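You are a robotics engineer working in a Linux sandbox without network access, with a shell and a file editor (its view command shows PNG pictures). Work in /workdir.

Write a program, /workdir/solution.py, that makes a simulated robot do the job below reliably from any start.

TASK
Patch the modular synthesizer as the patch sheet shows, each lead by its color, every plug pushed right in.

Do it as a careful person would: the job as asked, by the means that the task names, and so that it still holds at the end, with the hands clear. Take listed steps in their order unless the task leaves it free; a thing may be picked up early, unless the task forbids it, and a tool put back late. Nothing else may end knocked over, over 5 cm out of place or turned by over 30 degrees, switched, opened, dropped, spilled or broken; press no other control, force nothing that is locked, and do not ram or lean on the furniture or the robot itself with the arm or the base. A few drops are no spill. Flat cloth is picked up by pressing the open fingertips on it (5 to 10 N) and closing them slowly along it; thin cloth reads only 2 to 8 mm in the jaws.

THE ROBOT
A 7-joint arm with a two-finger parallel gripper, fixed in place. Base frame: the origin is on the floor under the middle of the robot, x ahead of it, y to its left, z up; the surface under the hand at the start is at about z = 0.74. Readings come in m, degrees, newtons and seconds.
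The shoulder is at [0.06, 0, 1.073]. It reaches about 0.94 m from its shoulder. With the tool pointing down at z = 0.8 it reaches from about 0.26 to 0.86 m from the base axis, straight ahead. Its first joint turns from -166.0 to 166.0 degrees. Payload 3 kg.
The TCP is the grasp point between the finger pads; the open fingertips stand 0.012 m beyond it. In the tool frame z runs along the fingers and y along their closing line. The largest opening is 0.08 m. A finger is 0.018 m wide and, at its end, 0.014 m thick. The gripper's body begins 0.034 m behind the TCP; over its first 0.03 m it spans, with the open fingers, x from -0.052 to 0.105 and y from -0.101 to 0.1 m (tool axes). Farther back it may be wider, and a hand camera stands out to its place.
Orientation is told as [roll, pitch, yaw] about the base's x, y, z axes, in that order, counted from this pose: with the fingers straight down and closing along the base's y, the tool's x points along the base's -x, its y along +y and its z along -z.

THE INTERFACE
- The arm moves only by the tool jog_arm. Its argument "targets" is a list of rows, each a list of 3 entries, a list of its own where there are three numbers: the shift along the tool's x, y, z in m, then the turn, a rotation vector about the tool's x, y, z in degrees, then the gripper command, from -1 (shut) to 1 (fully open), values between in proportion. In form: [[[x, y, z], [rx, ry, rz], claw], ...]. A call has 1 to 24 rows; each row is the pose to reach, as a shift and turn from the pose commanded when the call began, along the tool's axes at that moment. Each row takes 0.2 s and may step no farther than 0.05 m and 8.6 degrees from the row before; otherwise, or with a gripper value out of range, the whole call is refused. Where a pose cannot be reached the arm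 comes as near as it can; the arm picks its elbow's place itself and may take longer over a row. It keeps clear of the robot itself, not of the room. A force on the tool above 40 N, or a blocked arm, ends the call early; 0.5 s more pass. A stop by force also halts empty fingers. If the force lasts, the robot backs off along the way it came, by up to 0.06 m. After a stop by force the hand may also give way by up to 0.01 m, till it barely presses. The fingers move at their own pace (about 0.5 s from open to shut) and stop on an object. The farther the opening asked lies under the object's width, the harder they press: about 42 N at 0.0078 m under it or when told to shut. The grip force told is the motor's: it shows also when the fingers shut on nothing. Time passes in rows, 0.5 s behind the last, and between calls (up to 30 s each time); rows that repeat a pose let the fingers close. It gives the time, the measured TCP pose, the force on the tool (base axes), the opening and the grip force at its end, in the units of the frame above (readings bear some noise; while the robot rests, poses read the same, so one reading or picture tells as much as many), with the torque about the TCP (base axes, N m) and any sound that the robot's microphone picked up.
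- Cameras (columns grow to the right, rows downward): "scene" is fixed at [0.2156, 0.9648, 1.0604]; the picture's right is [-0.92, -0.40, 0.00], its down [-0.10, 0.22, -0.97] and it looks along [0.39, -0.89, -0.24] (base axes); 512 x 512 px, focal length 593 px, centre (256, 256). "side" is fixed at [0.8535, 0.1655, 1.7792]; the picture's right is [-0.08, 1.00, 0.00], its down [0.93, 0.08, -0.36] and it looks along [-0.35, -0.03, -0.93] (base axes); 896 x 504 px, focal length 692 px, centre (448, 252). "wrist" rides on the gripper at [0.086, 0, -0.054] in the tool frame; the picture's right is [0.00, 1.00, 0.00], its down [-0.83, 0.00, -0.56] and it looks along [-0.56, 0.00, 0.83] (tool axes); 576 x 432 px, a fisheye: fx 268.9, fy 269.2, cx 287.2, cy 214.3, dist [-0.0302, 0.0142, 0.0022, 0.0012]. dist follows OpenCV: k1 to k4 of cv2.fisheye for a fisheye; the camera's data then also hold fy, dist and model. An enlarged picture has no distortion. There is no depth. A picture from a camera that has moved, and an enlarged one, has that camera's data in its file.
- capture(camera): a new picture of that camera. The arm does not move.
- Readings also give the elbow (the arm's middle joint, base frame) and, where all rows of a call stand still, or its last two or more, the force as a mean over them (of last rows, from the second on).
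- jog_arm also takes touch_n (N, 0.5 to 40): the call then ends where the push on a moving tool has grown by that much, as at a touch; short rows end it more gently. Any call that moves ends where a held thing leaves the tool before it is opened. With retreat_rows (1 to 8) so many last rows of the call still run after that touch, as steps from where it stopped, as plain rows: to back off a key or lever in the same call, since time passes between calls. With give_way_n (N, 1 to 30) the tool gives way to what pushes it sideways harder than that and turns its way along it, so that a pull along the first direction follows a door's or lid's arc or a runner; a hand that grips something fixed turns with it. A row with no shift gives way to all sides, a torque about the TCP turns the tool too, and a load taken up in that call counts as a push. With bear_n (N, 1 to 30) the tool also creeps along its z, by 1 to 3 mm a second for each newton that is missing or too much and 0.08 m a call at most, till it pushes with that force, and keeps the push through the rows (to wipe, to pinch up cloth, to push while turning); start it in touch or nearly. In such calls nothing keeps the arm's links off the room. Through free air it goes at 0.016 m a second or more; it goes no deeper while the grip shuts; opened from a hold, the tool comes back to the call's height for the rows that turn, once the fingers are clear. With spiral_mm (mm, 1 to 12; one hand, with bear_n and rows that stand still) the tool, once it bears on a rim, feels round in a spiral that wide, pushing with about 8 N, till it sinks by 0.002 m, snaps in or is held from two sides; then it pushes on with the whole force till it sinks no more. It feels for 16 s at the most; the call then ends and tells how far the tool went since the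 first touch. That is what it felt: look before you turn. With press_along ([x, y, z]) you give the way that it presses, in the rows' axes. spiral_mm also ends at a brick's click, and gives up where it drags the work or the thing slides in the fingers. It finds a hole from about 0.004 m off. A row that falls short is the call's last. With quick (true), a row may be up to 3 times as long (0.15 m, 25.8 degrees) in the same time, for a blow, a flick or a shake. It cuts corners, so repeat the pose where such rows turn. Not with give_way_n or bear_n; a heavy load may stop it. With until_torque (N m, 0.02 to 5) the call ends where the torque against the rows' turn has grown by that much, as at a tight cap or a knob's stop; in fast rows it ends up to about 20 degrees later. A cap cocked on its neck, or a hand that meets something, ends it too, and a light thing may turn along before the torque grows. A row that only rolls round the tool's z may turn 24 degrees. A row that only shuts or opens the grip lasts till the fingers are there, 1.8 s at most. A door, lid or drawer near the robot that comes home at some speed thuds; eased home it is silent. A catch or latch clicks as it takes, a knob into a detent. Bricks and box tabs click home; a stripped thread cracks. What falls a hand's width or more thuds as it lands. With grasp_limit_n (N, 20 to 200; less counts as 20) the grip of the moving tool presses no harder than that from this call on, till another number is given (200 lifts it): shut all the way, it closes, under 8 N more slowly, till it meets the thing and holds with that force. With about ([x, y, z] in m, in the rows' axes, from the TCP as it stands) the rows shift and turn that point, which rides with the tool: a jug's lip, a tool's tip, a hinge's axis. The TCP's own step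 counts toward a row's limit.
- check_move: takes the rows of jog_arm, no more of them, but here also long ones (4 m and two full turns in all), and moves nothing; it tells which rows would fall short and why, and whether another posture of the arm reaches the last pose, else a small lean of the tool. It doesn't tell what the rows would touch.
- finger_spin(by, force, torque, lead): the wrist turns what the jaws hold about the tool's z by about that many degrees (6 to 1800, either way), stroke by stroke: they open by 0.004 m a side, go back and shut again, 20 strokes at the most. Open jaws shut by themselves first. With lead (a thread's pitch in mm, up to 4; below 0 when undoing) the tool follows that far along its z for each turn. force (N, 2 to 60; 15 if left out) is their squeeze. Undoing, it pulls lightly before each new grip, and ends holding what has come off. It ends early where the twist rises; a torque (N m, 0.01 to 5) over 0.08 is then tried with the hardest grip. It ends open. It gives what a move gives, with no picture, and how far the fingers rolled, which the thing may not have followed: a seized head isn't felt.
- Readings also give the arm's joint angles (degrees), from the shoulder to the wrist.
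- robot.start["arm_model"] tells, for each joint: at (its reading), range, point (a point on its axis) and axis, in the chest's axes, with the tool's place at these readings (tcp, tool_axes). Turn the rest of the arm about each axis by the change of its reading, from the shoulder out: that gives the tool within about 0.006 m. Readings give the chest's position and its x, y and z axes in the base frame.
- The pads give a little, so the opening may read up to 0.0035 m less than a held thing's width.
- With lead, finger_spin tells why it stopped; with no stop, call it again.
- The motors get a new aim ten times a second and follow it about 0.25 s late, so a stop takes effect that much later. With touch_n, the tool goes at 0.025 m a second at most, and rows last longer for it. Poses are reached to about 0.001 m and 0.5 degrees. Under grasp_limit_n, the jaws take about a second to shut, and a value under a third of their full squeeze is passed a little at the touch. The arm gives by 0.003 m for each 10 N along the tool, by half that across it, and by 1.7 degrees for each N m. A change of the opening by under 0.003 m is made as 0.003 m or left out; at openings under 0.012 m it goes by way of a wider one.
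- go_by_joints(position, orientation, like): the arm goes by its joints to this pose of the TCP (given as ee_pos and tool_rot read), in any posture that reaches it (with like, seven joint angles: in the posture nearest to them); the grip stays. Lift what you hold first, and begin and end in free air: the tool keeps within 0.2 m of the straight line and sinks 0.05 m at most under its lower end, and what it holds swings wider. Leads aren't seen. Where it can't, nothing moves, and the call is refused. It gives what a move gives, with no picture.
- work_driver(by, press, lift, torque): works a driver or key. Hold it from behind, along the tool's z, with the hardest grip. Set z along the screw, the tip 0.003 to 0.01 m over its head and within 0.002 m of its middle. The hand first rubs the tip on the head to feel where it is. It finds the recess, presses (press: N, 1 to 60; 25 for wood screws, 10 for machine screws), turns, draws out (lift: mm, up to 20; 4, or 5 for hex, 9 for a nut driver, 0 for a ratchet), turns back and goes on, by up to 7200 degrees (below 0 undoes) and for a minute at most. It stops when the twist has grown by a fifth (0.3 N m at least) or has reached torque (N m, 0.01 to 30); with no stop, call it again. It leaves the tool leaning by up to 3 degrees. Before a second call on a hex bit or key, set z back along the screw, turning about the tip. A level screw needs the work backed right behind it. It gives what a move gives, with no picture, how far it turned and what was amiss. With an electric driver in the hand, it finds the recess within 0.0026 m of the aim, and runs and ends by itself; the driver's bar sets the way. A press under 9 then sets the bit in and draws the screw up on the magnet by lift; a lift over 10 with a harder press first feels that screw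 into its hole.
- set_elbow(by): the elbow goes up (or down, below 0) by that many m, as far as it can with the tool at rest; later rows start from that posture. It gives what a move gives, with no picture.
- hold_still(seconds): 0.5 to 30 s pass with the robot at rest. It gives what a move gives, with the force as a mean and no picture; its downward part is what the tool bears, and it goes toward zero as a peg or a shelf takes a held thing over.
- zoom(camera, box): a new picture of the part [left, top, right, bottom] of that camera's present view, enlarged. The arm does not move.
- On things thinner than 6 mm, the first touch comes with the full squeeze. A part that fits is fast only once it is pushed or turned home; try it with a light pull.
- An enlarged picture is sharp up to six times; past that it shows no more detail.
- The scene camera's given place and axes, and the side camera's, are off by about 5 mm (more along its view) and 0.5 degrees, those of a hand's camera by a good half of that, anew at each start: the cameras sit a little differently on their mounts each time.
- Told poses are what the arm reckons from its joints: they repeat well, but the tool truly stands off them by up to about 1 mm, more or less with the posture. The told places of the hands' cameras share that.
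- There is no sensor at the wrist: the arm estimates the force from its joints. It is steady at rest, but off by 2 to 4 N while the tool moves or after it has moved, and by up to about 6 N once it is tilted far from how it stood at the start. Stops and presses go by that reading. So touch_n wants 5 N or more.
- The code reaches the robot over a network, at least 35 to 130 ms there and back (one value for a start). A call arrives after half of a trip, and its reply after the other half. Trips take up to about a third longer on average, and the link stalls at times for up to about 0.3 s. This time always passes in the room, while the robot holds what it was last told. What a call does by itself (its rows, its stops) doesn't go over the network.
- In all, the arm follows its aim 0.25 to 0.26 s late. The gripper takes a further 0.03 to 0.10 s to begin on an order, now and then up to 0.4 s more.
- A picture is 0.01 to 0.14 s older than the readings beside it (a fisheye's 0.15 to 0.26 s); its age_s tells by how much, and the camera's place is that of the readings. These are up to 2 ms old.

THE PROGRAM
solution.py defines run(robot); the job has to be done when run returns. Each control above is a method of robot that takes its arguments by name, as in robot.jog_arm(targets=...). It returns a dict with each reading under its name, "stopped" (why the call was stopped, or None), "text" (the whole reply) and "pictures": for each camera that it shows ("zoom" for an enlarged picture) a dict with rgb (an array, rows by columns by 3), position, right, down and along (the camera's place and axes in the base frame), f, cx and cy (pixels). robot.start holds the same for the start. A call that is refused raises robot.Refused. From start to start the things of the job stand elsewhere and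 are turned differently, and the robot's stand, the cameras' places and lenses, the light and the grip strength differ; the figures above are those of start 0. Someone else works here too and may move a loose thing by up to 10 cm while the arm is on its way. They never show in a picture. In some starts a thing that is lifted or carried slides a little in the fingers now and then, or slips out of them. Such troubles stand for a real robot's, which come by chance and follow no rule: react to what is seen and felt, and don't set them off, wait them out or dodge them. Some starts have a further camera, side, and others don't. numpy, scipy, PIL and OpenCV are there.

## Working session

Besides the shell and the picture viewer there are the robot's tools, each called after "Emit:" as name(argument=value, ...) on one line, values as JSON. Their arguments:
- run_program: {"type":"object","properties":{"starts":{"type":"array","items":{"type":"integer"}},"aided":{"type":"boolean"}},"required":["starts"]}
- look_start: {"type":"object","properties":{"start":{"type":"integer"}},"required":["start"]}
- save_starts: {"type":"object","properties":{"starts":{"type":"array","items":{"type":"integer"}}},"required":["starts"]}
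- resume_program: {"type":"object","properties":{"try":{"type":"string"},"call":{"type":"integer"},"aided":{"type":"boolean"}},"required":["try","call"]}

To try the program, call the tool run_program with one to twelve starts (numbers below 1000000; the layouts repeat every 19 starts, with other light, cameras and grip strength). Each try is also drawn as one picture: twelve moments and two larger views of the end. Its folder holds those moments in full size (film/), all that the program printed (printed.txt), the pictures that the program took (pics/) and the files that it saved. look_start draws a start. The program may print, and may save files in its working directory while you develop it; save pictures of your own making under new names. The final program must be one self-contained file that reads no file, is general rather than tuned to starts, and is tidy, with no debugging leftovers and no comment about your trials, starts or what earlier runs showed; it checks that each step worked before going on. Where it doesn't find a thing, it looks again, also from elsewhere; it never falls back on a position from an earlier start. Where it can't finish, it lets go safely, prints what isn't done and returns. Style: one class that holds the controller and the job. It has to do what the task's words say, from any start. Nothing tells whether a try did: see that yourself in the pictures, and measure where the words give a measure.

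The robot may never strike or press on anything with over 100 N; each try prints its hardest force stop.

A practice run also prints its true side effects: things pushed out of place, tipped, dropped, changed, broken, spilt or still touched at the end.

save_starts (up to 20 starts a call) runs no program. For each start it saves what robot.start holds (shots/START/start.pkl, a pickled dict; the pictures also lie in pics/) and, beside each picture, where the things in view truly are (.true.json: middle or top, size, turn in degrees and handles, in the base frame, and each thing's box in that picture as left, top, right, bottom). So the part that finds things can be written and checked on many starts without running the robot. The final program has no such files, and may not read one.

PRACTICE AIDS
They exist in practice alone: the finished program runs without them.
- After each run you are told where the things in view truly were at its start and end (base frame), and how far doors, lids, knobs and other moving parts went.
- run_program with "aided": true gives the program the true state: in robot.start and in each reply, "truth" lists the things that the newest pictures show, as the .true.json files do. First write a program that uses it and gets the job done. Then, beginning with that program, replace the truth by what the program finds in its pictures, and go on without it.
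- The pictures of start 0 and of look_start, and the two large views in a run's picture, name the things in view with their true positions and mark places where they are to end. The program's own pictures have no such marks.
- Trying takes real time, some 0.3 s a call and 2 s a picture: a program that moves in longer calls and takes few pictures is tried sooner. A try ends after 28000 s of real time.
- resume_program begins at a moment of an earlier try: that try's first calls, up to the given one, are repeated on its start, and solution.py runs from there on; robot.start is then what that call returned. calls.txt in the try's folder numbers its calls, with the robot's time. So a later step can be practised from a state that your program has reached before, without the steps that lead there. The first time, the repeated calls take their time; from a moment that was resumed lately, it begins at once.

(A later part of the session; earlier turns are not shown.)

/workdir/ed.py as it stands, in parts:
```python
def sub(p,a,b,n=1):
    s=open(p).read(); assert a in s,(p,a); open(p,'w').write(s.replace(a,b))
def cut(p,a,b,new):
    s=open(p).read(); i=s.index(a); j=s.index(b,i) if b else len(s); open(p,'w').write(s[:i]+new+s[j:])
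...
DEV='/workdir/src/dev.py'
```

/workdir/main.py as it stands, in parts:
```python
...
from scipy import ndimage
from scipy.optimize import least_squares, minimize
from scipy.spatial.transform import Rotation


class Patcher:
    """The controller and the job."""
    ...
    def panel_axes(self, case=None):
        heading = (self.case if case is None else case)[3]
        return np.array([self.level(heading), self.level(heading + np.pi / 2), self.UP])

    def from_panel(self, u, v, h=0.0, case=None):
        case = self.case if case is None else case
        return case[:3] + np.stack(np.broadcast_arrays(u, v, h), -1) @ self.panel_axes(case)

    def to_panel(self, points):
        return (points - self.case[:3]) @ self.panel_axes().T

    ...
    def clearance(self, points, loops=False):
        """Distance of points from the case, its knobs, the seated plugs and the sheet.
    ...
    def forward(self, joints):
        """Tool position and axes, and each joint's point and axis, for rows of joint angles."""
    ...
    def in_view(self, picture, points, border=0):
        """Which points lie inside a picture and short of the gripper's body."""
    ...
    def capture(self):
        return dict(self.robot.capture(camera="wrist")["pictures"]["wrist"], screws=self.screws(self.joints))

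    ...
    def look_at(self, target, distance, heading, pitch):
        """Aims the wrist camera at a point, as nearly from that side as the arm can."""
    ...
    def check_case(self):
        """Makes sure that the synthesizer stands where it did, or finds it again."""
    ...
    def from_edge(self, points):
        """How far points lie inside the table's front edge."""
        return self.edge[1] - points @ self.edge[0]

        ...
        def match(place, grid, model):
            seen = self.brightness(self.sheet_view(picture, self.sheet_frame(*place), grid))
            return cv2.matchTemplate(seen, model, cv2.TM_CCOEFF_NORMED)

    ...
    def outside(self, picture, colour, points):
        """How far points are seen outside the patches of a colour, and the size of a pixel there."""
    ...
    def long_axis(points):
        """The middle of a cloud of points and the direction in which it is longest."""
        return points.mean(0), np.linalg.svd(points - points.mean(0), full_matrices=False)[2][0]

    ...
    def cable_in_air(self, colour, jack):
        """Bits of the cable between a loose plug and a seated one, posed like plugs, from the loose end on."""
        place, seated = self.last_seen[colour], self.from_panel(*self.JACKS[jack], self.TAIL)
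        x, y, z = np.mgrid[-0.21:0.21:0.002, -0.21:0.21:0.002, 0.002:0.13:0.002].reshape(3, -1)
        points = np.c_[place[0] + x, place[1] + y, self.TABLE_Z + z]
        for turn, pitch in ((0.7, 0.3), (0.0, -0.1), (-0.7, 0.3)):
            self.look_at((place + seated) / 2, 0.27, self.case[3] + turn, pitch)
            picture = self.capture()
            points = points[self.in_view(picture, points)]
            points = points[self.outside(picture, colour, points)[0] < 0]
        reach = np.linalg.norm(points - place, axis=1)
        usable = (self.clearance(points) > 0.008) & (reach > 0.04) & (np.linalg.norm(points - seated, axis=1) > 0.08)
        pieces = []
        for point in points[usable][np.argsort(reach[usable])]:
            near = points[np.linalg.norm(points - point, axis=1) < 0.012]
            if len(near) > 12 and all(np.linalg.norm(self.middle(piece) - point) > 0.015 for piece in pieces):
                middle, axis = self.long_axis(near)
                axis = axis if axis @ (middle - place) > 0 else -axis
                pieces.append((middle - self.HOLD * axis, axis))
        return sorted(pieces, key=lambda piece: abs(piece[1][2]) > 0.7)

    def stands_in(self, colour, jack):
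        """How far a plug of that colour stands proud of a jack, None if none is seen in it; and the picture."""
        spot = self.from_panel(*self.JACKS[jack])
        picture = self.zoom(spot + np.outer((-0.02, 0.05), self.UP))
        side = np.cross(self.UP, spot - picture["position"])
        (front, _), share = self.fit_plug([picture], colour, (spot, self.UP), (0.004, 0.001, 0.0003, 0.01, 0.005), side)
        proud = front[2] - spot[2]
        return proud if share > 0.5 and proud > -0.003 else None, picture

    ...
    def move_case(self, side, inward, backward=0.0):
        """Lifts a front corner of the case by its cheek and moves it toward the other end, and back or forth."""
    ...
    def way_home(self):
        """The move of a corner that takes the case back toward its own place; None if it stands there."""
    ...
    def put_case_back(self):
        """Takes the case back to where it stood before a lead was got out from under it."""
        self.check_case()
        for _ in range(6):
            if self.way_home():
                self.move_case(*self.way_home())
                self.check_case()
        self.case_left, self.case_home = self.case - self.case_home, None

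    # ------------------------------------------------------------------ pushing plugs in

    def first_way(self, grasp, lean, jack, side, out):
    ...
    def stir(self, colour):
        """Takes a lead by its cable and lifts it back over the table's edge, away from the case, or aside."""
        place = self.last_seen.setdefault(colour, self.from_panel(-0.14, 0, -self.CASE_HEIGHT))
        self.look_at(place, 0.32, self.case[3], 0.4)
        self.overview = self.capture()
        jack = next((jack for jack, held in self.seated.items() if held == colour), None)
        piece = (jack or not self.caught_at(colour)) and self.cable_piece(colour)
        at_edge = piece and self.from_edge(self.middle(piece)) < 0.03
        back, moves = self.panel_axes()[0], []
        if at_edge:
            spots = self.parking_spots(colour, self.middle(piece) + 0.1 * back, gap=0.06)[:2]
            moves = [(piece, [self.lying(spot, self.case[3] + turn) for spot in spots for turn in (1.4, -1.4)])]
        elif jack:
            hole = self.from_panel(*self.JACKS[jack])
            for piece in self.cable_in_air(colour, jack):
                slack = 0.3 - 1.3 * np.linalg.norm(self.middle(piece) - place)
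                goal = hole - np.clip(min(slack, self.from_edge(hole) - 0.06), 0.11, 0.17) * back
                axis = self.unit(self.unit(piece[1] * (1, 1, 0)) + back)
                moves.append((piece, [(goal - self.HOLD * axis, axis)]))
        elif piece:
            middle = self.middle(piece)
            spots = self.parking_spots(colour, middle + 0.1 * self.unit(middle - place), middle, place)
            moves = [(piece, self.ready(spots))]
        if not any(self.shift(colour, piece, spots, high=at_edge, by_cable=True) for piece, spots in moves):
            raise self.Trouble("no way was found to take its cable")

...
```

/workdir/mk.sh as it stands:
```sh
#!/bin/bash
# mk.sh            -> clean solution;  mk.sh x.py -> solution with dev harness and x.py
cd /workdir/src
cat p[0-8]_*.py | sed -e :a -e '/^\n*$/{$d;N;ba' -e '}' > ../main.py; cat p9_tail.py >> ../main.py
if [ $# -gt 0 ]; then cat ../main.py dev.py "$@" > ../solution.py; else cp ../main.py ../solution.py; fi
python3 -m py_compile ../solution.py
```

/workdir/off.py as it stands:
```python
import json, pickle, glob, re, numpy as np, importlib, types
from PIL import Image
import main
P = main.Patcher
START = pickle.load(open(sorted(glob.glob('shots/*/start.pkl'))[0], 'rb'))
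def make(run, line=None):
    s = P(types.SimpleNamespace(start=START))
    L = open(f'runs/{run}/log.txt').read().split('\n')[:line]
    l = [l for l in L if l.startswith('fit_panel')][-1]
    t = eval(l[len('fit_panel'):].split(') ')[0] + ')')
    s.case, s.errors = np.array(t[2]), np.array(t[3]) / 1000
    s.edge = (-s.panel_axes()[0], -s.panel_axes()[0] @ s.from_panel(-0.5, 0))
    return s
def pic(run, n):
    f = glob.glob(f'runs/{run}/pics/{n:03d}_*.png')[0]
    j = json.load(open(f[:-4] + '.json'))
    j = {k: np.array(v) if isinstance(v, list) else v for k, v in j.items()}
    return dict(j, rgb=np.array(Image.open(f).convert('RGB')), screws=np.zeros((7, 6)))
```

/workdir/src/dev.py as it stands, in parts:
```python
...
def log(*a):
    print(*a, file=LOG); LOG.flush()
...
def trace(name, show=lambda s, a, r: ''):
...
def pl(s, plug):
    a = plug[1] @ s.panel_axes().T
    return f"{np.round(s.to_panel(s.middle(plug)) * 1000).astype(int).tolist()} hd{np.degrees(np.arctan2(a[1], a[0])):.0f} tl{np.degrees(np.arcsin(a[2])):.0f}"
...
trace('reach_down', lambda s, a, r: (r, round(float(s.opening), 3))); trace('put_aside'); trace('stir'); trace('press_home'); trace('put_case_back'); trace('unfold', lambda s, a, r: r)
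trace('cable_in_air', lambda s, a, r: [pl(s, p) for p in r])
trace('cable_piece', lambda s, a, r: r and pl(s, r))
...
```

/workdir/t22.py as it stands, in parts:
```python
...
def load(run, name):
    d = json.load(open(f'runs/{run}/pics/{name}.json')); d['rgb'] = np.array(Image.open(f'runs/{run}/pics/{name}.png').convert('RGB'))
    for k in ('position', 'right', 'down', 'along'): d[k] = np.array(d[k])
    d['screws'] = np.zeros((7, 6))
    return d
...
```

View /workdir/view/m.png

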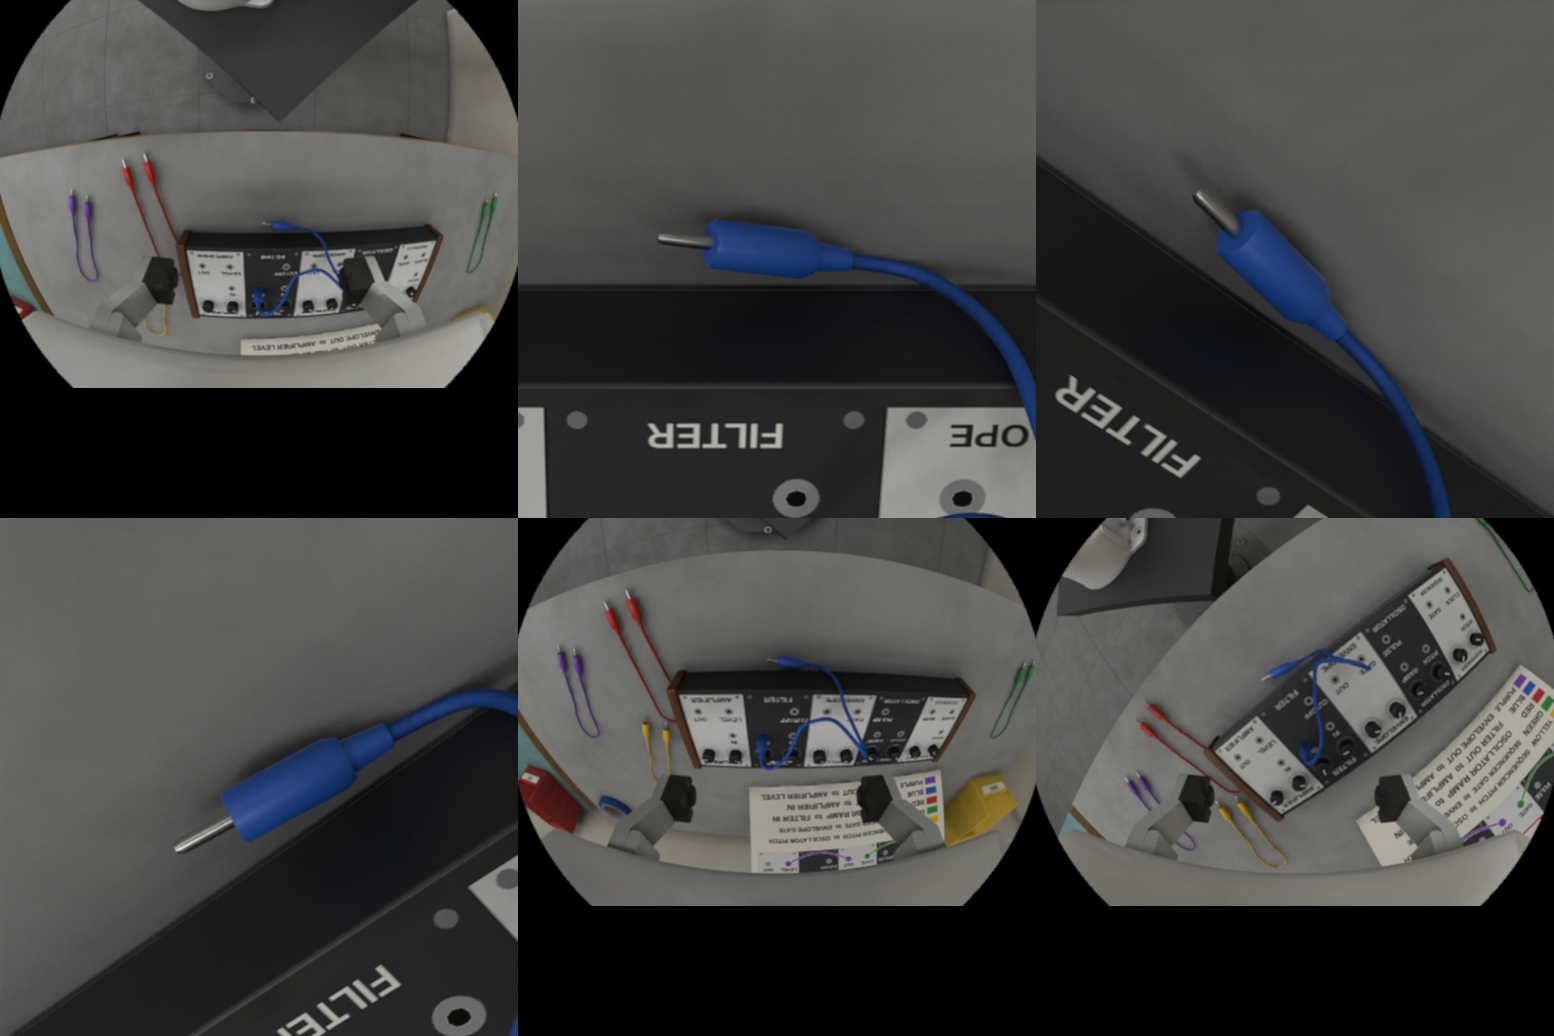

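```bash
cd /workdir; n=$(grep -n "could not follow" runs/043_start81/log.txt | head -1 | cut -d: -f1); sed -n $((n-16)),$((n+14))p runs/043_start81/log.txt | cut -c1-230; grep -n "could not follow" runs/04*/log.txt runs/039*/log.txt | cut -c1-120; cat ed.py
```

```text
take ('purple', [0, 44, -3], '[-113, -441, -41] hd-3 tl0', '') 
   [626] jog t888.2 p[0.5905, 0.0865, 0.7957] r[0.0, 44.1, 54.1] F[-0.7, 1.3, 0.2] op0.0105 q[-34, 80, 74, 93, -79, 118, 2] 
   [627] jog t892.7 p[0.5903, 0.0882, 0.8925] r[0.0, 44.1, 54.2] F[-0.2, 0.9, -0.8] op0.0105 q[-36, 74, 80, 94, -73, 124, 1] 
   [628] go_ t893.5 p[0.5913, 0.0875, 0.8922] r[0.0, 44.2, 54.1] F[-1.9, 1.4, 0.6] op0.0105 q[-36, 75, 81, 94, -74, 125, 1] 
   [629] jog t897.9 p[0.5899, 0.0872, 0.988] r[0.0, 44.1, 53.6] F[-0.4, -0.2, -0.3] op0.0105 q[-37, 68, 87, 91, -69, 131, 0] 
   [630] go_ t898.8 p[0.5909, 0.0869, 0.9884] r[0.0, 44.1, 53.6] F[-1.3, 0.8, 0.5] op0.0105 q[-37, 69, 88, 91, -70, 132, 0] 
   [631] jog t903.2 p[0.5907, 0.0874, 1.0844] r[0.0, 44.1, 54.1] F[-0.5, 0.3, -0.6] op0.0105 q[-35, 62, 92, 84, -66, 139, -5] 
   [632] go_ t904.6 p[0.485, 0.0904, 1.0844] r[0.1, 44.4, 55.6] F[1.9, 0.8, 0.4] op0.0105 q[-48, 65, 103, 107, -55, 139, 11] 
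   [633] go_ t906.0 p[0.379, 0.0938, 1.0848] r[0.1, 44.3, 57.1] F[2.2, 0.3, 1.4] op0.0105 q[-57, 68, 112, 125, -43, 136, 23] 
   [634] go_ t907.1 p[0.2863, 0.1447, 1.0843] r[0.2, 44.6, 57.3] F[1.6, -0.3, 0.4] op0.0105 q[-55, 65, 116, 134, -31, 128, 36] 
   [635] go_ t908.1 p[0.1932, 0.1966, 1.0852] r[0.2, 44.6, 57.3] F[0.2, -0.3, 2.6] op0.0105 q[-48, 61, 119, 140, -20, 118, 46] 
   [636] go_ t909.5 p[0.219, 0.2529, 1.0084] r[2.4, 14.6, 61.3] F[-0.7, -2.6, 1.4] op0.0105 q[-53, 70, 118, 152, -46, 94, 42] 
   [637] go_by_joints REFUSED it found no way there; nothing moved [[0.24, 0.31, 0.93], [2.23, -15.43, 64.38], [-57.01, 77.88, 100.15, 164.11, -86.31, 68.51, 44.95]]
   [637] jog t912.0 p[0.2452, 0.3106, 0.9319] r[2.1, -15.4, 64.4] F[0.9, 0.4, 1.2] op0.0105 q[-71, 40, 114, 166, -63, 32, 35] 
   [638] go_by_joints REFUSED it found no way there; nothing moved [[0.27, 0.37, 0.86], [0.06, -45.39, 68.59], [-52.62, 85.35, 69.13, 159.57, -146.0, 47.21, 57.83]]
   [638] jog t914.6 p[0.2617, 0.3459, 0.8836] r[1.2, -34.4, 66.8] F[-0.1, -1.3, 1.2] op0.0105 q[-81, -8, 130, 170, -31, -32, 15] 
begin_lead TROUBLE the arm could not follow the way
   [639] go_ t918.5 p[0.2455, 0.3109, 0.9322] r[2.0, -15.3, 64.5] F[-2.4, 1.4, 0.3] op0.0105 q[-70, 41, 114, 166, -64, 34, 35] 
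   [640] go_ t920.7 p[0.2188, 0.2525, 1.0081] r[2.3, 14.8, 61.2] F[0.2, 1.2, 0.0] op0.0105 q[-54, 69, 118, 153, -45, 93, 41] 
   [641] go_ t922.1 p[0.1935, 0.196, 1.085] r[0.3, 44.6, 57.3] F[0.0, 0.7, 1.1] op0.0105 q[-49, 60, 119, 140, -20, 118, 45] 
   [642] go_ t923.9 p[0.2856, 0.1449, 1.0841] r[0.3, 44.7, 57.3] F[1.0, 0.2, 1.2] op0.0105 q[-56, 64, 116, 134, -30, 127, 35] 
   [643] go_ t925.1 p[0.3786, 0.0939, 1.0846] r[-0.1, 44.4, 57.1] F[-0.1, 0.9, 1.3] op0.0105 q[-58, 65, 112, 125, -43, 134, 21] 
   [644] go_ t926.5 p[0.4852, 0.0913, 1.0838] r[0.0, 44.3, 55.4] F[-0.9, 0.4, 0.4] op0.0105 q[-49, 62, 102, 107, -53, 136, 9] 
   [645] go_ t927.9 p[0.5903, 0.0879, 1.0849] r[0.2, 44.0, 54.3] F[-0.6, 0.5, 0.8] op0.0105 q[-35, 58, 89, 84, -63, 136, -7] 
   [646] go_ t929.1 p[0.5906, 0.0878, 0.9882] r[-0.1, 44.0, 53.5] F[-0.1, -0.2, 1.7] op0.0105 q[-36, 65, 84, 91, -66, 128, -2] 
   [647] go_ t930.2 p[0.5905, 0.0886, 0.8918] r[0.0, 44.1, 54.2] F[0.2, -0.4, 1.8] op0.0105 q[-35, 70, 77, 94, -70, 121, 0] 
   [648] go_ t931.3 p[0.5909, 0.0874, 0.7955] r[0.0, 44.2, 54.2] F[-1.2, 0.2, 1.8] op0.0105 q[-33, 76, 69, 93, -75, 114, 1] 
   [649] jog t932.1 p[0.5895, 0.0872, 0.7745] r[0.0, 44.2, 54.2] F[-0.4, 0.3, 2.9] op0.0105 q[-32, 77, 68, 93, -76, 112, 1] 
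   [650] jog t934.7 p[0.5904, 0.0856, 0.7571] r[0.0, 44.2, 54.2] F[0.0, 0.2, 1.5] op0.0105 q[-32, 79, 67, 92, -78, 111, 1] 
   [651] jog t936.1 p[0.5905, 0.0856, 0.7571] r[0.0, 44.2, 53.7] F[-0.1, 1.1, 1.2] op0.0228 q[-32, 79, 67, 91, -77, 111, 2] 
   [652] jog t937.3 p[0.5895, 0.0855, 0.8218] r[0.0, 43.9, 53.8] F[-1.0, 0.7, 0.5] op0.0228 q[-34, 74, 71, 94, -73, 115, 1] 
runs/043_start81/log.txt:695:begin_lead TROUBLE the arm could not follow the way
runs/043_start81/log.txt:772:begin_lead TROUBLE the arm could not follow the way
runs/043_start81/log.txt:862:begin_lead TROUBLE the arm could not follow the way
runs/039_start62/log.txt:750:begin_lead TROUBLE the arm could not follow the way
def sub(p,a,b,n=1):
    s=open(p).read(); assert a in s,(p,a); open(p,'w').write(s.replace(a,b))
def cut(p,a,b,new):
    s=open(p).read(); i=s.index(a); j=s.index(b,i) if b else len(s); open(p,'w').write(s[:i]+new+s[j:])
H,A,C,S,G,D,I,J=('/workdir/src/'+f+'.py' for f in 'p0_head p1_arm p2_cam p3_synth p4_plug p5_hand p6_insert p7_job'.split())
DEV='/workdir/src/dev.py'
```

```bash
cd /workdir; cat > t47.py <<'E'
import re, glob, numpy as np, pickle, types, main
from off import START
s = main.Patcher(types.SimpleNamespace(start=START))
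ok, bad = [], []
for run in sorted(glob.glob('runs/03[6-9]_start*') + glob.glob('runs/04*_start*')):
    try: L = open(run + '/log.txt').read().split('\n')
    except: continue
    q = None
    for l in L:
        m = re.match(r'\s+\[(\d+)\] (go_|jog) t.* q(\[.*?\])', l)
        if m:
            n = eval(m[3])
            if m[2] == 'go_' and q: ok.append((q, n))
            q = n
        m = re.match(r'\s+\[(\d+)\] go_by_joints REFUSED (.*?) (\[\[.*\]\])', l)
        if m: bad.append((q, eval(m[3])[2], run, m[2]))
print(len(ok), len(bad))
import collections; print(collections.Counter(b[3] for b in bad))
def seg(p, a, b):
    d = b - a; t = np.clip(((p - a[:, None]) * d[:, None]).sum(-1) / (d * d).sum(-1)[:, None], 0, 1)
    return np.linalg.norm(p - a[:, None] - t[..., None] * d[:, None], axis=-1)
def feats(q):
    q = np.radians(np.array(q, float))
    pos, ax, pts, _ = s.forward(q)
    sh, el, wr, fl = (pts[:, k] for k in (0, 3, 4, 6))
    hand = pos[:, None] + s.HAND @ ax.transpose(0, 2, 1)
    base = sh - (0, 0, 0.333)
    return np.c_[np.degrees(q[:, 3]), np.linalg.norm(wr - sh, axis=1), np.linalg.norm(fl - sh, axis=1), np.linalg.norm(hand - sh[:, None], axis=2).min(1),
                 seg(hand, base, sh).min(1), seg(hand, sh, pts[:, 2]).min(1), seg(wr[:, None], base, sh).min(1), seg(fl[:, None], base, sh).min(1)]
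A = feats([n for _, n in ok]); B = feats([b[1] for b in bad]); B0 = feats([b[0] for b in bad]); A0 = feats([q for q, _ in ok])
np.set_printoptions(precision=3, suppress=True, linewidth=200)
print('q4 wr-sh fl-sh hand-sh hand-col hand-upper wr-col fl-col')
print('ok lo', np.percentile(A, [0, 0.1, 1, 5], axis=0)); print('ok hi', np.percentile(A[:, 0], [95, 99, 99.9, 100]))
for b, f, f0 in list(zip(bad, B, B0))[::max(1, len(bad) // 40)]: print(b[2][5:], np.round(b[1]).astype(int), f, f0[[0, 3, 4]])
pickle.dump((ok, bad), open('ref.pkl', 'wb'))
E
python3 t47.py
```

```text
16262 141
Counter({'it found no way there; nothing moved': 141})
q4 wr-sh fl-sh hand-sh hand-col hand-upper wr-col fl-col
ok lo [[27.     0.213  0.209  0.116  0.103  0.116  0.213  0.201]
 [45.261  0.241  0.224  0.137  0.12   0.137  0.241  0.214]
 [69.     0.258  0.306  0.203  0.195  0.203  0.258  0.297]
 [91.     0.286  0.342  0.243  0.234  0.243  0.286  0.336]]
ok hi [161. 166. 169. 174.]
036_start39 [-63 -82  53 150  67  78 -32] [149.96    0.347   0.39    0.283   0.283   0.283   0.347   0.39 ] [153.      0.237   0.237]
036_start41 [ 127   31  -62  141  144   30 -126] [141.48    0.392   0.46    0.337   0.317   0.337   0.39    0.435] [158.      0.33    0.317]
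036_start43 [ -75   41  129  167 -109   25   91] [166.53    0.255   0.324   0.209   0.209   0.209   0.255   0.324] [166.      0.212   0.205]
036_start43 [-57  78 100 164 -86  69  45] [164.26    0.268   0.337   0.253   0.234   0.253   0.268   0.334] [152.      0.211   0.211]
036_start43 [-11 -38  51 158  64  48 -82] [157.61    0.305   0.376   0.301   0.296   0.301   0.305   0.376] [159.      0.283   0.283]
036_start48 [135  46 -66 121 -55  -1 111] [121.01    0.492   0.603   0.489   0.486   0.453   0.492   0.596] [121.      0.491   0.484]
036_start50 [ -84   91  103  168  -85   87 -134] [167.95    0.247   0.305   0.233   0.233   0.233   0.247   0.302] [148.      0.34    0.329]
039_start52 [132 -72 -66 168 -78  74  80] [168.24    0.245   0.304   0.226   0.211   0.226   0.245   0.304] [159.      0.215   0.215]
039_start52 [103 -62 -71 168 -65  70   6] [168.29    0.245   0.296   0.22    0.201   0.22    0.245   0.29 ] [158.      0.192   0.192]
039_start52 [-56  51 110 164 -77  51  71] [164.46    0.267   0.339   0.26    0.238   0.26    0.267   0.336] [154.      0.216   0.216]
039_start52 [-47  83  97 162 -97  77  78] [161.54    0.283   0.359   0.27    0.261   0.27    0.283   0.354] [151.      0.307   0.285]
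039_start54 [-76  75 104 163 -88  76  73] [163.22    0.274   0.341   0.262   0.239   0.262   0.274   0.338] [150.      0.223   0.223]
039_start54 [ -63   80   98  166 -132   85   96] [166.33    0.256   0.368   0.247   0.247   0.247   0.256   0.365] [159.      0.282   0.282]
039_start60 [ 127   31  -62  141  144   30 -126] [141.37    0.393   0.46    0.337   0.318   0.337   0.391   0.436] [159.      0.325   0.309]
039_start61 [-23 -19  54 162  62  23   7] [162.35    0.279   0.367   0.276   0.272   0.276   0.279   0.361] [149.      0.286   0.275]
039_start62 [ -73   42  127  166 -110   27   90] [166.47    0.255   0.325   0.21    0.21    0.21    0.255   0.325] [166.      0.212   0.206]
039_start62 [ 35 -39  61 166  51  49  34] [165.86    0.259   0.325   0.226   0.215   0.226   0.259   0.319] [132.     0.39   0.39]
039_start62 [-57  78 100 165 -86  68  45] [164.52    0.266   0.336   0.251   0.233   0.251   0.266   0.333] [153.      0.205   0.205]
039_start62 [-77  58  97 163 -92  47  36] [163.07    0.275   0.352   0.256   0.256   0.256   0.275   0.346] [165.      0.216   0.212]
039_start63 [ 109   33  -59  137  143   29 -123] [136.76    0.416   0.485   0.361   0.343   0.361   0.414   0.462] [155.      0.337   0.337]
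040_start65 [  95   20  -36  141  152   41 -155] [141.29    0.393   0.477   0.354   0.324   0.354   0.391   0.448] [154.      0.317   0.317]
040_start67 [133  35 -58 112 -41  16  91] [112.38    0.53    0.648   0.544   0.544   0.482   0.53    0.648] [112.      0.546   0.543]
040_start71 [ 110  -63  -70  166 -113   48   78] [166.29    0.256   0.34    0.224   0.224   0.224   0.256   0.34 ] [166.      0.226   0.219]
040_start71 [112 -69 -73 169 -68  75  15] [168.6     0.243   0.292   0.207   0.186   0.207   0.243   0.285] [132.     0.39   0.39]
040_start71 [-55  51 110 164 -77  52  72] [164.11    0.269   0.341   0.262   0.241   0.262   0.269   0.338] [154.      0.216   0.216]
040_start71 [ -63   84   93  167 -124   57   61] [166.72    0.254   0.347   0.224   0.224   0.224   0.254   0.345] [162.      0.266   0.257]
040_start73 [ 102  -99  -98  172 -143   88   77] [171.86    0.225   0.346   0.223   0.22    0.223   0.224   0.336] [172.      0.223   0.217]
040_start73 [ 102  -99  -98  172 -143   88   77] [171.86    0.225   0.346   0.223   0.22    0.223   0.224   0.336] [172.      0.223   0.217]
040_start73 [ 102  -99  -98  172 -143   88   77] [171.86    0.225   0.346   0.223   0.22    0.223   0.224   0.336] [172.      0.223   0.217]
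040_start73 [ 102  -99  -98  172 -143   88   77] [171.86    0.225   0.346   0.223   0.22    0.223   0.224   0.336] [172.      0.223   0.217]
040_start73 [ 102  -99  -98  172 -143   88   77] [171.86    0.225   0.346   0.223   0.22    0.223   0.224   0.336] [172.      0.223   0.217]
040_start75 [ 113   30  -56  137  145   26 -128] [136.95    0.415   0.479   0.355   0.337   0.355   0.414   0.456] [156.      0.335   0.335]
040_start75 [ -32   91  105  167  -85   92 -102] [167.45    0.25    0.306   0.239   0.239   0.239   0.25    0.303] [164.      0.262   0.262]
042_start65 [126 -65 -73 169 -65  68 107] [169.03    0.241   0.295   0.199   0.186   0.199   0.241   0.288] [132.      0.394   0.394]
042_start65 [  95   19  -36  142  153   40 -156] [141.79    0.39    0.474   0.351   0.321   0.351   0.388   0.444] [154.      0.314   0.314]
042_start84 [ 93  -4 -23 155  61   1 -55] [154.74    0.321   0.419   0.312   0.312   0.312   0.321   0.415] [149.      0.294   0.294]
042_start84 [ 125   35  -62  139  146   28 -121] [138.99    0.405   0.471   0.347   0.328   0.347   0.403   0.447] [156.      0.341   0.325]
043_start77 [  65  -63  -68  167 -112   53   85] [167.02    0.252   0.338   0.226   0.226   0.226   0.252   0.338] [166.      0.23    0.224]
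043_start79 [ 127   31  -62  141  144   30 -126] [141.39    0.392   0.46    0.337   0.317   0.337   0.391   0.436] [159.      0.325   0.309]
043_start81 [-61  30 119 160 -69  54  54] [160.01    0.292   0.359   0.268   0.248   0.268   0.292   0.354] [166.      0.211   0.204]
043_start81 [-57  78 100 164 -86  69  45] [164.11    0.269   0.338   0.253   0.235   0.253   0.269   0.335] [152.      0.211   0.211]
043_start81 [ -53   85   69  160 -146   47   58] [159.57    0.294   0.382   0.26    0.235   0.26    0.275   0.353] [166.      0.256   0.238]
043_start81 [-11 -38  51 157  64  48 -82] [157.43    0.306   0.377   0.303   0.298   0.303   0.306   0.377] [158.      0.288   0.288]
043_start90 [ 110  -63  -70  166 -113   48   78] [166.04    0.258   0.341   0.225   0.225   0.225   0.258   0.341] [165.      0.23    0.224]
043_start90 [ 80 -33  32 166   9  50 114] [165.65    0.26    0.319   0.219   0.217   0.219   0.26    0.318] [132.      0.394   0.394]
043_start92 [136 -89 -76 168 -76  92 -81] [168.16    0.246   0.288   0.204   0.195   0.204   0.246   0.284] [165.      0.226   0.213]
043_start92 [ -74   93  124  167 -102   91   78] [167.47    0.25    0.329   0.239   0.239   0.239   0.25    0.329] [173.      0.211   0.202]
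```

```bash
cd /workdir; sed -n 862,925p runs/043_start81/log.txt | grep -v "capture\|zoom" | cut -c1-200 | tail -32; sed -n 750,830p runs/039_start62/log.txt | grep -v "capture\|zoom" | cut -c1-200 | grep -A22 "^take"
```

```text
   [814] go_ t1176.8 p[0.4473, 0.0346, 0.9129] r[0.0, 2.8, 16.9] F[0.2, 0.5, 1.5] op0.0796 q[-52, -18, 61, 155, 24, 39, -29] 
fit_either_way (3, '[-195, -376, -40] hd-83 tl-2', 1.0, '') 
fit_either_way (3, '[-195, -376, -40] hd-84 tl-0', 1.0, '') 
fit_either_way (3, '[-195, -376, -40] hd-84 tl0', 1.0, '') 
fit_either_way (3, '[-195, -376, -40] hd-83 tl-2', 1.0, '') 
fit_either_way (3, '[-195, -376, -40] hd-83 tl-4', 1.0, '') 
   [817] go_ t1182.2 p[0.4756, 0.0462, 0.9125] r[0.1, 2.6, 97.3] F[-1.3, 0.1, 0.1] op0.0796 q[-40, -8, 48, 152, 6, 34, -95] 
   [820] go_ t1186.0 p[0.4308, 0.0751, 0.9127] r[0.0, 2.5, 16.9] F[-0.4, 0.0, 1.3] op0.0796 q[-43, -20, 59, 157, 27, 40, -25] 
fit_either_way (3, '[-167, -338, -40] hd-25 tl1', 1.0, '') 
find_plugs ('purple', ['[-195, -376, -40] hd-83 tl-2 cr0.00 ', '[-167, -338, -40] hd-25 tl1 cr0.00 ']) 
caught_at None 
plan_insertion ('[-195, -376, -40] hd-83 tl-2', 'AMPLIFIER LEVEL', True) 
   [823] jog t1190.8 p[0.431, 0.075, 0.9127] r[0.3, 2.9, 17.0] F[-0.7, -0.7, 1.0] op0.0496 q[-43, -19, 59, 156, 26, 40, -25] 
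   [824] go_ t1193.1 p[0.4923, 0.0506, 0.8218] r[-0.2, 46.3, -26.3] F[-0.7, 1.9, 2.1] op0.0496 q[-27, 33, 26, 118, 6, 74, 24] 
   [827] jog t1195.8 p[0.4917, 0.0505, 0.7805] r[0.0, 46.2, -26.8] F[-0.9, 0.3, 2.6] op0.0224 q[-25, 38, 25, 117, 5, 70, 24] 
   [828] jog t1198.6 p[0.4911, 0.0508, 0.756] r[0.0, 46.2, -26.8] F[-0.7, 1.5, 1.0] op0.0224 q[-24, 41, 24, 116, 4, 67, 24] 
reach_down (True, 0.023) 
   [830] jog t1200.2 p[0.4911, 0.0508, 0.7559] r[0.0, 46.2, -26.8] F[-0.5, 1.5, 1.1] op0.0112 q[-24, 41, 24, 116, 4, 67, 24] 
take ('purple', [0, 46, -83], '[-196, -376, -41] hd-84 tl0', '') 
   [831] jog t1201.2 p[0.4904, 0.0507, 0.7956] r[0.0, 46.3, -26.8] F[0.0, 0.6, 0.5] op0.0112 q[-26, 36, 25, 118, 6, 71, 24] 
   [832] jog t1205.7 p[0.4913, 0.0511, 0.8928] r[0.0, 46.2, -26.3] F[-1.5, 0.9, 0.0] op0.0112 q[-27, 24, 27, 119, 10, 82, 23] 
   [833] jog t1210.1 p[0.4915, 0.0509, 0.9887] r[0.0, 46.1, -26.3] F[-1.8, 0.6, -0.4] op0.0112 q[-28, 14, 28, 116, 13, 94, 24] 
   [834] jog t1214.6 p[0.4919, 0.0508, 1.084] r[0.0, 46.2, -26.3] F[-0.7, 0.7, -0.1] op0.0112 q[-28, 8, 27, 109, 16, 106, 25] 
   [835] go_ t1215.8 p[0.4543, 0.0652, 1.0851] r[0.1, 45.6, 1.5] F[0.7, 1.0, 0.9] op0.0112 q[-24, 4, 32, 112, 3, 110, 7] 
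   [836] go_ t1217.1 p[0.4173, 0.0796, 1.0845] r[0.0, 45.3, 29.5] F[-0.7, 0.3, 1.2] op0.0112 q[-19, -4, 36, 120, -8, 107, -12] 
   [837] go_ t1218.4 p[0.3792, 0.094, 1.0851] r[-0.1, 44.5, 57.2] F[1.3, 1.0, 0.5] op0.0112 q[-15, -18, 41, 132, -13, 98, -34] 
   [838] go_ t1219.6 p[0.3147, 0.139, 1.0849] r[-0.1, 44.6, 57.1] F[0.3, 0.5, 0.6] op0.0112 q[-9, -26, 43, 137, -5, 102, -31] 
   [839] go_ t1220.6 p[0.2498, 0.1834, 1.0851] r[-0.2, 44.6, 57.1] F[0.2, 0.3, 0.5] op0.0112 q[-2, -31, 46, 138, 4, 106, -26] 
   [840] go_ t1222.2 p[0.2886, 0.2239, 1.0079] r[2.0, 14.9, 61.3] F[-1.1, 1.3, 1.0] op0.0112 q[5, -35, 40, 153, 18, 71, -33] 
   [841] go_ t1224.1 p[0.3275, 0.2644, 0.9318] r[2.1, -15.3, 64.7] F[-1.0, 0.4, 0.9] op0.0112 q[10, -23, 40, 165, 50, 27, -59] 
   [842] go_ t1227.4 p[0.3658, 0.3046, 0.8549] r[0.3, -45.2, 68.3] F[-0.5, 1.9, 1.9] op0.0112 q[7, 7, 36, 151, 139, 23, -163] 
sight_hole ('AMPLIFIER LEVEL', [0.1, -0.1, 0.0]) 
take ('purple', [0, 44, -10], '[-114, -445, -41] hd-10 tl0', '') 
   [744] jog t1013.5 p[0.5911, 0.0827, 0.7961] r[0.2, 44.3, 47.2] F[-1.6, 0.2, -0.4] op0.011 q[-34, 80, 73, 90, -75, 117, 6] 
   [745] jog t1017.9 p[0.5916, 0.0832, 0.8917] r[0.2, 44.3, 47.2] F[-0.4, 0.5, 0.2] op0.011 q[-36, 74, 79, 91, -69, 124, 6] 
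   [746] go_ t1018.7 p[0.5917, 0.083, 0.8922] r[0.2, 44.3, 47.2] F[0.0, 0.1, -0.9] op0.011 q[-36, 74, 80, 91, -70, 124, 6] 
   [747] jog t1023.1 p[0.5908, 0.083, 0.989] r[0.2, 44.3, 46.8] F[0.0, 0.4, -0.3] op0.0109 q[-36, 68, 86, 88, -64, 131, 4] 
   [748] go_ t1023.9 p[0.5908, 0.0828, 0.9887] r[0.2, 44.4, 46.8] F[0.3, 0.7, 0.8] op0.0109 q[-36, 69, 87, 88, -65, 132, 5] 
   [749] jog t1028.3 p[0.5918, 0.0827, 1.0843] r[0.2, 44.3, 47.2] F[-0.5, 0.4, 0.0] op0.0109 q[-34, 62, 91, 80, -62, 139, 0] 
   [750] go_ t1029.9 p[0.4849, 0.0877, 1.0849] r[0.0, 44.6, 52.0] F[-0.4, 0.6, -0.9] op0.0109 q[-47, 70, 105, 105, -55, 142, 17] 
   [751] go_ t1031.2 p[0.3773, 0.0931, 1.0847] r[0.0, 44.5, 57.3] F[0.6, 0.4, -0.7] op0.0109 q[-57, 69, 112, 125, -43, 137, 24] 
   [752] go_ t1032.5 p[0.2845, 0.1439, 1.0855] r[0.1, 44.4, 57.2] F[-0.3, 0.7, 0.1] op0.0109 q[-55, 65, 116, 134, -30, 128, 36] 
   [753] go_ t1033.5 p[0.1924, 0.1948, 1.0848] r[0.3, 44.8, 57.4] F[0.6, 0.4, -0.1] op0.0109 q[-49, 61, 119, 140, -20, 118, 46] 
   [754] go_ t1034.8 p[0.2174, 0.2512, 1.0083] r[2.2, 14.7, 61.4] F[-0.8, 0.1, 0.1] op0.0109 q[-53, 70, 118, 153, -45, 94, 42] 
   [755] go_by_joints REFUSED it found no way there; nothing moved [[0.24, 0.31, 0.93], [2.28, -15.38, 64.49], [-57.48, 77.8, 100.3, 164.52, -86.18, 68.35, 44.82]]
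   [755] jog t1037.2 p[0.2436, 0.3084, 0.9325] r[2.3, -15.2, 64.7] F[-1.3, -0.2, 0.4] op0.0109 q[-72, 40, 115, 167, -62, 33, 34] 
   [756] go_ t1039.9 p[0.2683, 0.3651, 0.8559] r[0.1, -45.2, 68.8] F[-2.6, -1.0, -0.4] op0.0109 q[-53, 85, 69, 160, -146, 47, 58] 
sight_hole ('ENVELOPE OUT', [-0.3, 0.1, -0.1]) 
sight_tip True 
   [760] jog t1042.9 p[0.2685, 0.3652, 0.8232] r[0.1, -45.2, 68.8] F[-1.5, -0.6, -0.5] op0.0109 q[-49, 83, 64, 157, -152, 44, 63] 
   [761] jog t1044.1 p[0.2693, 0.3641, 0.8223] r[0.1, -45.2, 68.8] F[-2.4, 0.3, -0.9] op0.0109 q[-50, 83, 64, 157, -152, 44, 62] 
   [762] jog t1046.0 p[0.2693, 0.3643, 0.8194] r[0.0, -45.5, 69.0] F[-1.6, -0.4, 0.4] op0.0109 q[-49, 84, 64, 157, -153, 44, 63] stopped in row 7: the force on the tool changed by as much a
   [763] jog t1046.8 p[0.2687, 0.3643, 0.8257] r[0.0, -45.5, 69.0] F[-1.8, -0.6, -0.8] op0.0109 q[-50, 83, 65, 157, -152, 44, 62] 
   [764] jog t1048.0 p[0.2691, 0.3663, 0.823] r[0.3, -45.1, 68.7] F[-1.6, 0.3, -0.6] op0.0109 q[-49, 83, 64, 157, -152, 44, 62] 
   [765] jog t1049.1 p[0.2691, 0.3663, 0.823] r[0.3, -45.1, 68.7] F[-1.6, 0.3, -0.6] op0.0109 q[-49, 83, 64, 157, -152, 44, 62] 
```

```bash
cd /workdir; cat > e21.py <<'E'
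from ed import *
sub(H, "from scipy.optimize import least_squares, minimize\n", "from scipy.optimize import least_squares, minimize\nfrom scipy.sparse.csgraph import dijkstra\nfrom scipy.spatial.distance import cdist\n")
cut(G, '        """Bits of the cable between a loose plug and a seated one', '    def stands_in', '''        """Bits of the cable between a loose plug and a seated one, from the loose end on.

        Each is posed like a plug, and comes with the length of cable between it and the loose plug.
        """
        place, seated = self.last_seen[colour], self.from_panel(*self.JACKS[jack], self.TAIL)
        x, y, z = np.mgrid[-0.21:0.21:0.002, -0.21:0.21:0.002, 0.002:0.16:0.002].reshape(3, -1)
        points = np.c_[place[0] + x, place[1] + y, self.TABLE_Z + z]
        for turn, pitch in ((0.7, 0.3), (0.0, -0.1), (-0.7, 0.3)):
            self.look_at((place + seated) / 2, 0.27, self.case[3] + turn, pitch)
            picture = self.capture()
            points = points[self.in_view(picture, points)]
            points = points[self.outside(picture, colour, points)[0] < 0]
        points = np.r_[[place], points[::1 + len(points) // 2500]]
        gaps = cdist(points, points)
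        hops = gaps * np.maximum(1, gaps / 0.007) ** 2     # long hops are dear, so that the way follows the cable
        _, before = dijkstra(hops, indices=0, return_predecessors=True)
        length, step = np.zeros(len(points)), np.arange(len(points))
        while step.any():
            length += gaps[step, np.maximum(before[step], 0)]
            step = np.maximum(before[step], 0)
        usable = (self.clearance(points) > 0.008) & (gaps[0] > 0.04) & (length < 0.21)
        pieces = []
        for k in sorted(np.flatnonzero(usable), key=length.__getitem__):
            near = gaps[k] < 0.012
            if near.sum() > 12 and all(np.linalg.norm(self.middle(piece) - points[k]) > 0.015 for piece, _ in pieces):
                middle, axis = self.long_axis(points[near])
                axis = axis if (points[near] - middle) @ axis @ length[near] > 0 else -axis
                pieces.append(((middle - self.HOLD * axis, axis), length[k]))
        return sorted(pieces, key=lambda piece: abs(piece[0][1][2]) > 0.7)

''')
sub(J, '''            for piece in self.cable_in_air(colour, jack):
                slack = 0.3 - 1.3 * np.linalg.norm(self.middle(piece) - place)
                goal = hole - np.clip(min(slack, self.from_edge(hole) - 0.06), 0.11, 0.17) * back
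''', '''            for piece, length in self.cable_in_air(colour, jack):
                goal = hole - np.clip(min(0.3 - length, self.from_edge(hole) - 0.06), 0.11, 0.17) * back
''')
sub(DEV, "trace('cable_in_air', lambda s, a, r: [pl(s, p) for p in r])", "trace('cable_in_air', lambda s, a, r: [pl(s, p) + f' L{l:.2f}' for p, l in r])")
sub(D, '''        self.check_case()
        for _ in range(6):
            if self.way_home():
                self.move_case(*self.way_home())
                self.check_case()
        self.case_left, self.case_home = self.case - self.case_home, None
''', '''        try:
            self.check_case()
            for _ in range(6):
                if self.way_home():
                    self.move_case(*self.way_home())
                    self.check_case()
        finally:
            self.case_left, self.case_home = self.case - self.case_home, None
''')
E
python3 e21.py; ./mk.sh x0.py; grep -n "cable_in_air" runs/0[34]*/log.txt | cut -c1-200
```

```text
runs/031_start6/log.txt:333:cable_in_air [-3, 95, 49] hd42 tl74 
runs/031_start7/log.txt:295:cable_in_air None 
runs/031_start7/log.txt:376:cable_in_air None 
runs/032_start22/log.txt:899:cable_in_air [-115, -52, -18] hd-40 tl48 
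runs/032_start32/log.txt:452:cable_in_air [-85, 158, -29] hd74 tl17 
runs/032_start32/log.txt:534:cable_in_air [-86, 154, -32] hd66 tl19 
runs/032_start32/log.txt:857:cable_in_air [-86, 154, -32] hd66 tl20 
runs/033_start32/log.txt:90:cable_in_air ['[-86, 153, -32] hd66 tl19', '[-82, 167, -29] hd76 tl9', '[-45, 170, 30] hd-12 tl17', '[-66, 177, 11] hd-39 tl57', '[-58, 173, 23] hd-20 tl48'] 
runs/033_start32/log.txt:188:cable_in_air ['[-128, 110, -36] hd114 tl12', '[-126, 108, -15] hd175 tl-38', '[-134, 121, -32] hd115 tl10', '[-136, 132, -38] hd107 tl-12', '[-120, 129, 11] hd-17 tl36', '
runs/034_start35/log.txt:775:cable_in_air ['[-137, -77, -38] hd-46 tl9', '[-127, -87, -34] hd-42 tl16', '[-117, -95, -35] hd-41 tl8', '[-109, -102, -27] hd-42 tl18', '[-100, -112, -22] hd-45 tl18', '[
runs/034_start38/log.txt:845:cable_in_air ['[-112, -18, -19] hd-11 tl18', '[-105, -21, -11] hd-8 tl8', '[-100, -20, -20] hd-12 tl13', '[-92, -24, -7] hd-16 tl22', '[-86, -23, -17] hd-14 tl11', '[-79, 
runs/042_start84/log.txt:924:cable_in_air ['[-122, 26, -3] hd-23 tl-10', '[-109, 21, -9] hd-17 tl23', '[-99, 19, 1] hd-2 tl36', '[-92, 17, -6] hd8 tl34', '[-87, 21, 6] hd13 tl8', '[-68, 23, 6] hd5 tl3
runs/043_start90/log.txt:191:cable_in_air ['[-58, -38, 34] hd148 tl35', '[-67, -31, 42] hd139 tl40', '[-65, -4, 74] hd46 tl8', '[-56, 3, 76] hd33 tl-26', '[-70, -7, 10] hd-8 tl87', '[-70, -8, 25] hd-1
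runs/043_start90/log.txt:264:cable_in_air ['[-72, -53, 50] hd147 tl25', '[-83, -45, 59] hd139 tl36', '[-91, -36, 68] hd111 tl39', '[-80, -15, -1] hd-162 tl70', '[-85, -17, 13] hd-152 tl75', '[-71, -13
runs/043_start90/log.txt:297:cable_in_air ['[-72, -53, 51] hd158 tl22', '[-85, -46, 57] hd146 tl23', '[-95, -37, 63] hd131 tl28', '[-70, 3, 52] hd74 tl40', '[-101, -18, 76] hd75 tl38', '[-97, -8, 80] 
runs/043_start90/log.txt:580:cable_in_air ['[33, -312, -36] hd29 tl-20', '[34, -297, -27] hd106 tl31', '[29, -288, -19] hd117 tl27', '[38, -301, -38] hd105 tl23', '[32, -287, -31] hd121 tl24', '[24, -
```

```bash
cd /workdir; cat > t48.py <<'E'
import re, glob, json, numpy as np, sys, time
from off import *
def pics_at(run, p):
    out = []
    for f in glob.glob(f'runs/{run}/pics/*_wrist.json'):
        j = json.load(open(f)); r, dn, a = map(np.array, (j['right'], j['down'], j['along']))
        x = -0.83*dn-0.56*a; z = -0.56*dn+0.83*a
        d = np.linalg.norm(np.array(j['position']) - 0.086*x + 0.054*z - p)
        if d < 0.004: out.append((int(f.split('/')[-1].split('_')[0]), d))
    return sorted(out)
def pl(s, plug):
    a = plug[1] @ s.panel_axes().T
    return f"{np.round(s.to_panel(s.middle(plug)) * 1000).astype(int).tolist()} hd{np.degrees(np.arctan2(a[1], a[0])):.0f} tl{np.degrees(np.arcsin(a[2])):.0f}"
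for run, line in (('043_start90', 191), ('043_start90', 264), ('042_start84', 924), ('034_start38', 845), ('034_start35', 775), ('033_start32', 90)):
    s = make(run, line); L = open(f'runs/{run}/log.txt').read().split('\n')[:line]
    caps = [i for i, l in enumerate(L) if l.endswith('capture')][-3:]
    ids = []
    for i in caps:
        p = eval(re.search(r' p(\[.*?\])', L[i - 1])[1]); n = int(re.search(r'\[(\d+)\]', L[i])[1])
        c = pics_at(run, np.array(p))
        ids.append(min(c, key=lambda k: abs(k[0] - 1.15 * n))[0] if c else None)
    if None in ids: print(run, 'no pics'); continue
    P_ = [pic(run, i) for i in ids]
    f = [l for l in L if l.startswith('find_plugs')][-1]
    colour = re.search(r"\('(\w+)'", f)[1]; m = eval(re.search(r"\['(\[.*?\])", f)[1])
    jack = re.findall(r"sight_hole \('([A-Z ]+)'", '\n'.join(L))[-1]
    s.last_seen[colour] = s.from_panel(*np.array(m) / 1000); s.seated[jack] = colour
    s.look_at = lambda *a: None; it = iter(P_); s.capture = lambda: next(it)
    t = time.time(); r = s.cable_in_air(colour, jack)
    print(run, colour, jack, m, ids, f'{time.time() - t:.1f}s'); print('   ', [pl(s, p) + f' L{l:.2f}' for p, l in r])
E
python3 t48.py
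```

```text
043_start90 blue FILTER OUT [-84, -59, -38] [191, 194, 197] 1.1s
    ['[-54, 4, 74] hd-151 tl41 L0.16', '[-62, -35, 37] hd-34 tl-36 L0.17', '[-66, -5, 77] hd45 tl16 L0.17', '[-52, -43, 29] hd-37 tl-26 L0.18', '[-38, -51, 25] hd-27 tl-6 L0.20', '[-70, -8, 10] hd-32 tl86 L0.09', '[-69, -8, 26] hd153 tl88 L0.10', '[-59, -2, 35] hd38 tl52 L0.12', '[-72, -9, 38] hd-160 tl72 L0.12', '[-53, 4, 46] hd41 tl62 L0.13', '[-74, -14, 56] hd-95 tl62 L0.13', '[-49, 7, 60] hd39 tl79 L0.15', '[-72, -27, 49] hd-50 tl-48 L0.15', '[-73, -13, 70] hd60 tl46 L0.15']
043_start90 blue FILTER OUT [-87, -55, -39] [245, 248, 251] 0.8s
    ['[-67, 2, 81] hd-161 tl42 L0.16', '[-91, -35, 68] hd-73 tl-41 L0.16', '[-86, -13, 84] hd53 tl33 L0.16', '[-83, -46, 58] hd-44 tl-31 L0.17', '[-72, -54, 50] hd-31 tl-24 L0.19', '[-59, -58, 43] hd1 tl-27 L0.21', '[-78, -15, -7] hd-159 tl67 L0.07', '[-82, -17, 6] hd-145 tl75 L0.08', '[-71, -14, 13] hd-91 tl87 L0.08', '[-85, -19, 21] hd-149 tl73 L0.09', '[-69, -13, 29] hd40 tl77 L0.10', '[-88, -22, 35] hd-132 tl77 L0.11', '[-67, -10, 43] hd50 tl71 L0.12', '[-90, -23, 52] hd145 tl84 L0.13', '[-63, -4, 57] hd62 tl59 L0.13', '[-91, -23, 73] hd77 tl50 L0.14', '[-61, 1, 68] hd96 tl72 L0.15']
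042_start84 green ENVELOPE GATE [-145, 61, -35] [908, 911, 914] 0.9s
    ['[-123, 23, -40] hd-19 tl11 L0.05', '[-115, 23, -11] hd-17 tl13 L0.06', '[-107, 20, -15] hd-15 tl38 L0.07', '[-102, 19, -3] hd-10 tl34 L0.08', '[-91, 18, -6] hd11 tl30 L0.09', '[-90, 20, 4] hd11 tl10 L0.09', '[-74, 23, 6] hd7 tl3 L0.11', '[-58, 24, 7] hd5 tl7 L0.12', '[-26, 26, 10] hd2 tl10 L0.15', '[-11, 25, 11] hd-2 tl11 L0.17', '[0, 25, 18] hd-7 tl2 L0.18', '[9, 24, 13] hd-8 tl-25 L0.19', '[-128, 26, -32] hd-36 tl-66 L0.04', '[-129, 27, -19] hd-4 tl69 L0.05', '[-118, 23, -24] hd-2 tl74 L0.05', '[-128, 28, -7] hd-14 tl56 L0.06']
034_start38 purple ENVELOPE OUT [-145, -88, -28] [854, 857, 860] 0.7s
    []
034_start35 red FILTER IN [-158, -44, -41] [718, 721, 724] 0.8s
    ['[-136, -77, -38] hd-46 tl13 L0.04', '[-127, -87, -33] hd-41 tl10 L0.06', '[-117, -95, -34] hd-40 tl13 L0.07', '[-107, -104, -26] hd-43 tl15 L0.08', '[-97, -114, -26] hd-49 tl20 L0.10', '[-89, -123, -17] hd-51 tl25 L0.11', '[-81, -134, -9] hd-54 tl30 L0.12', '[-69, -157, 7] hd-61 tl36 L0.16', '[-49, -142, 54] hd99 tl37 L0.21']Traceback (most recent call last):
  File "/workdir/t48.py", line 15, in <module>
    s = make(run, line); L = open(f'runs/{run}/log.txt').read().split('\n')[:line]
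  File "/workdir/off.py", line 9, in make
    l = [l for l in L if l.startswith('fit_panel')][-1]
        ~~~~~~~~~~~~~~~~~~~~~~~~~~~~~~~~~~~~~~~~~~~^^^^
IndexError: list index out of range
```

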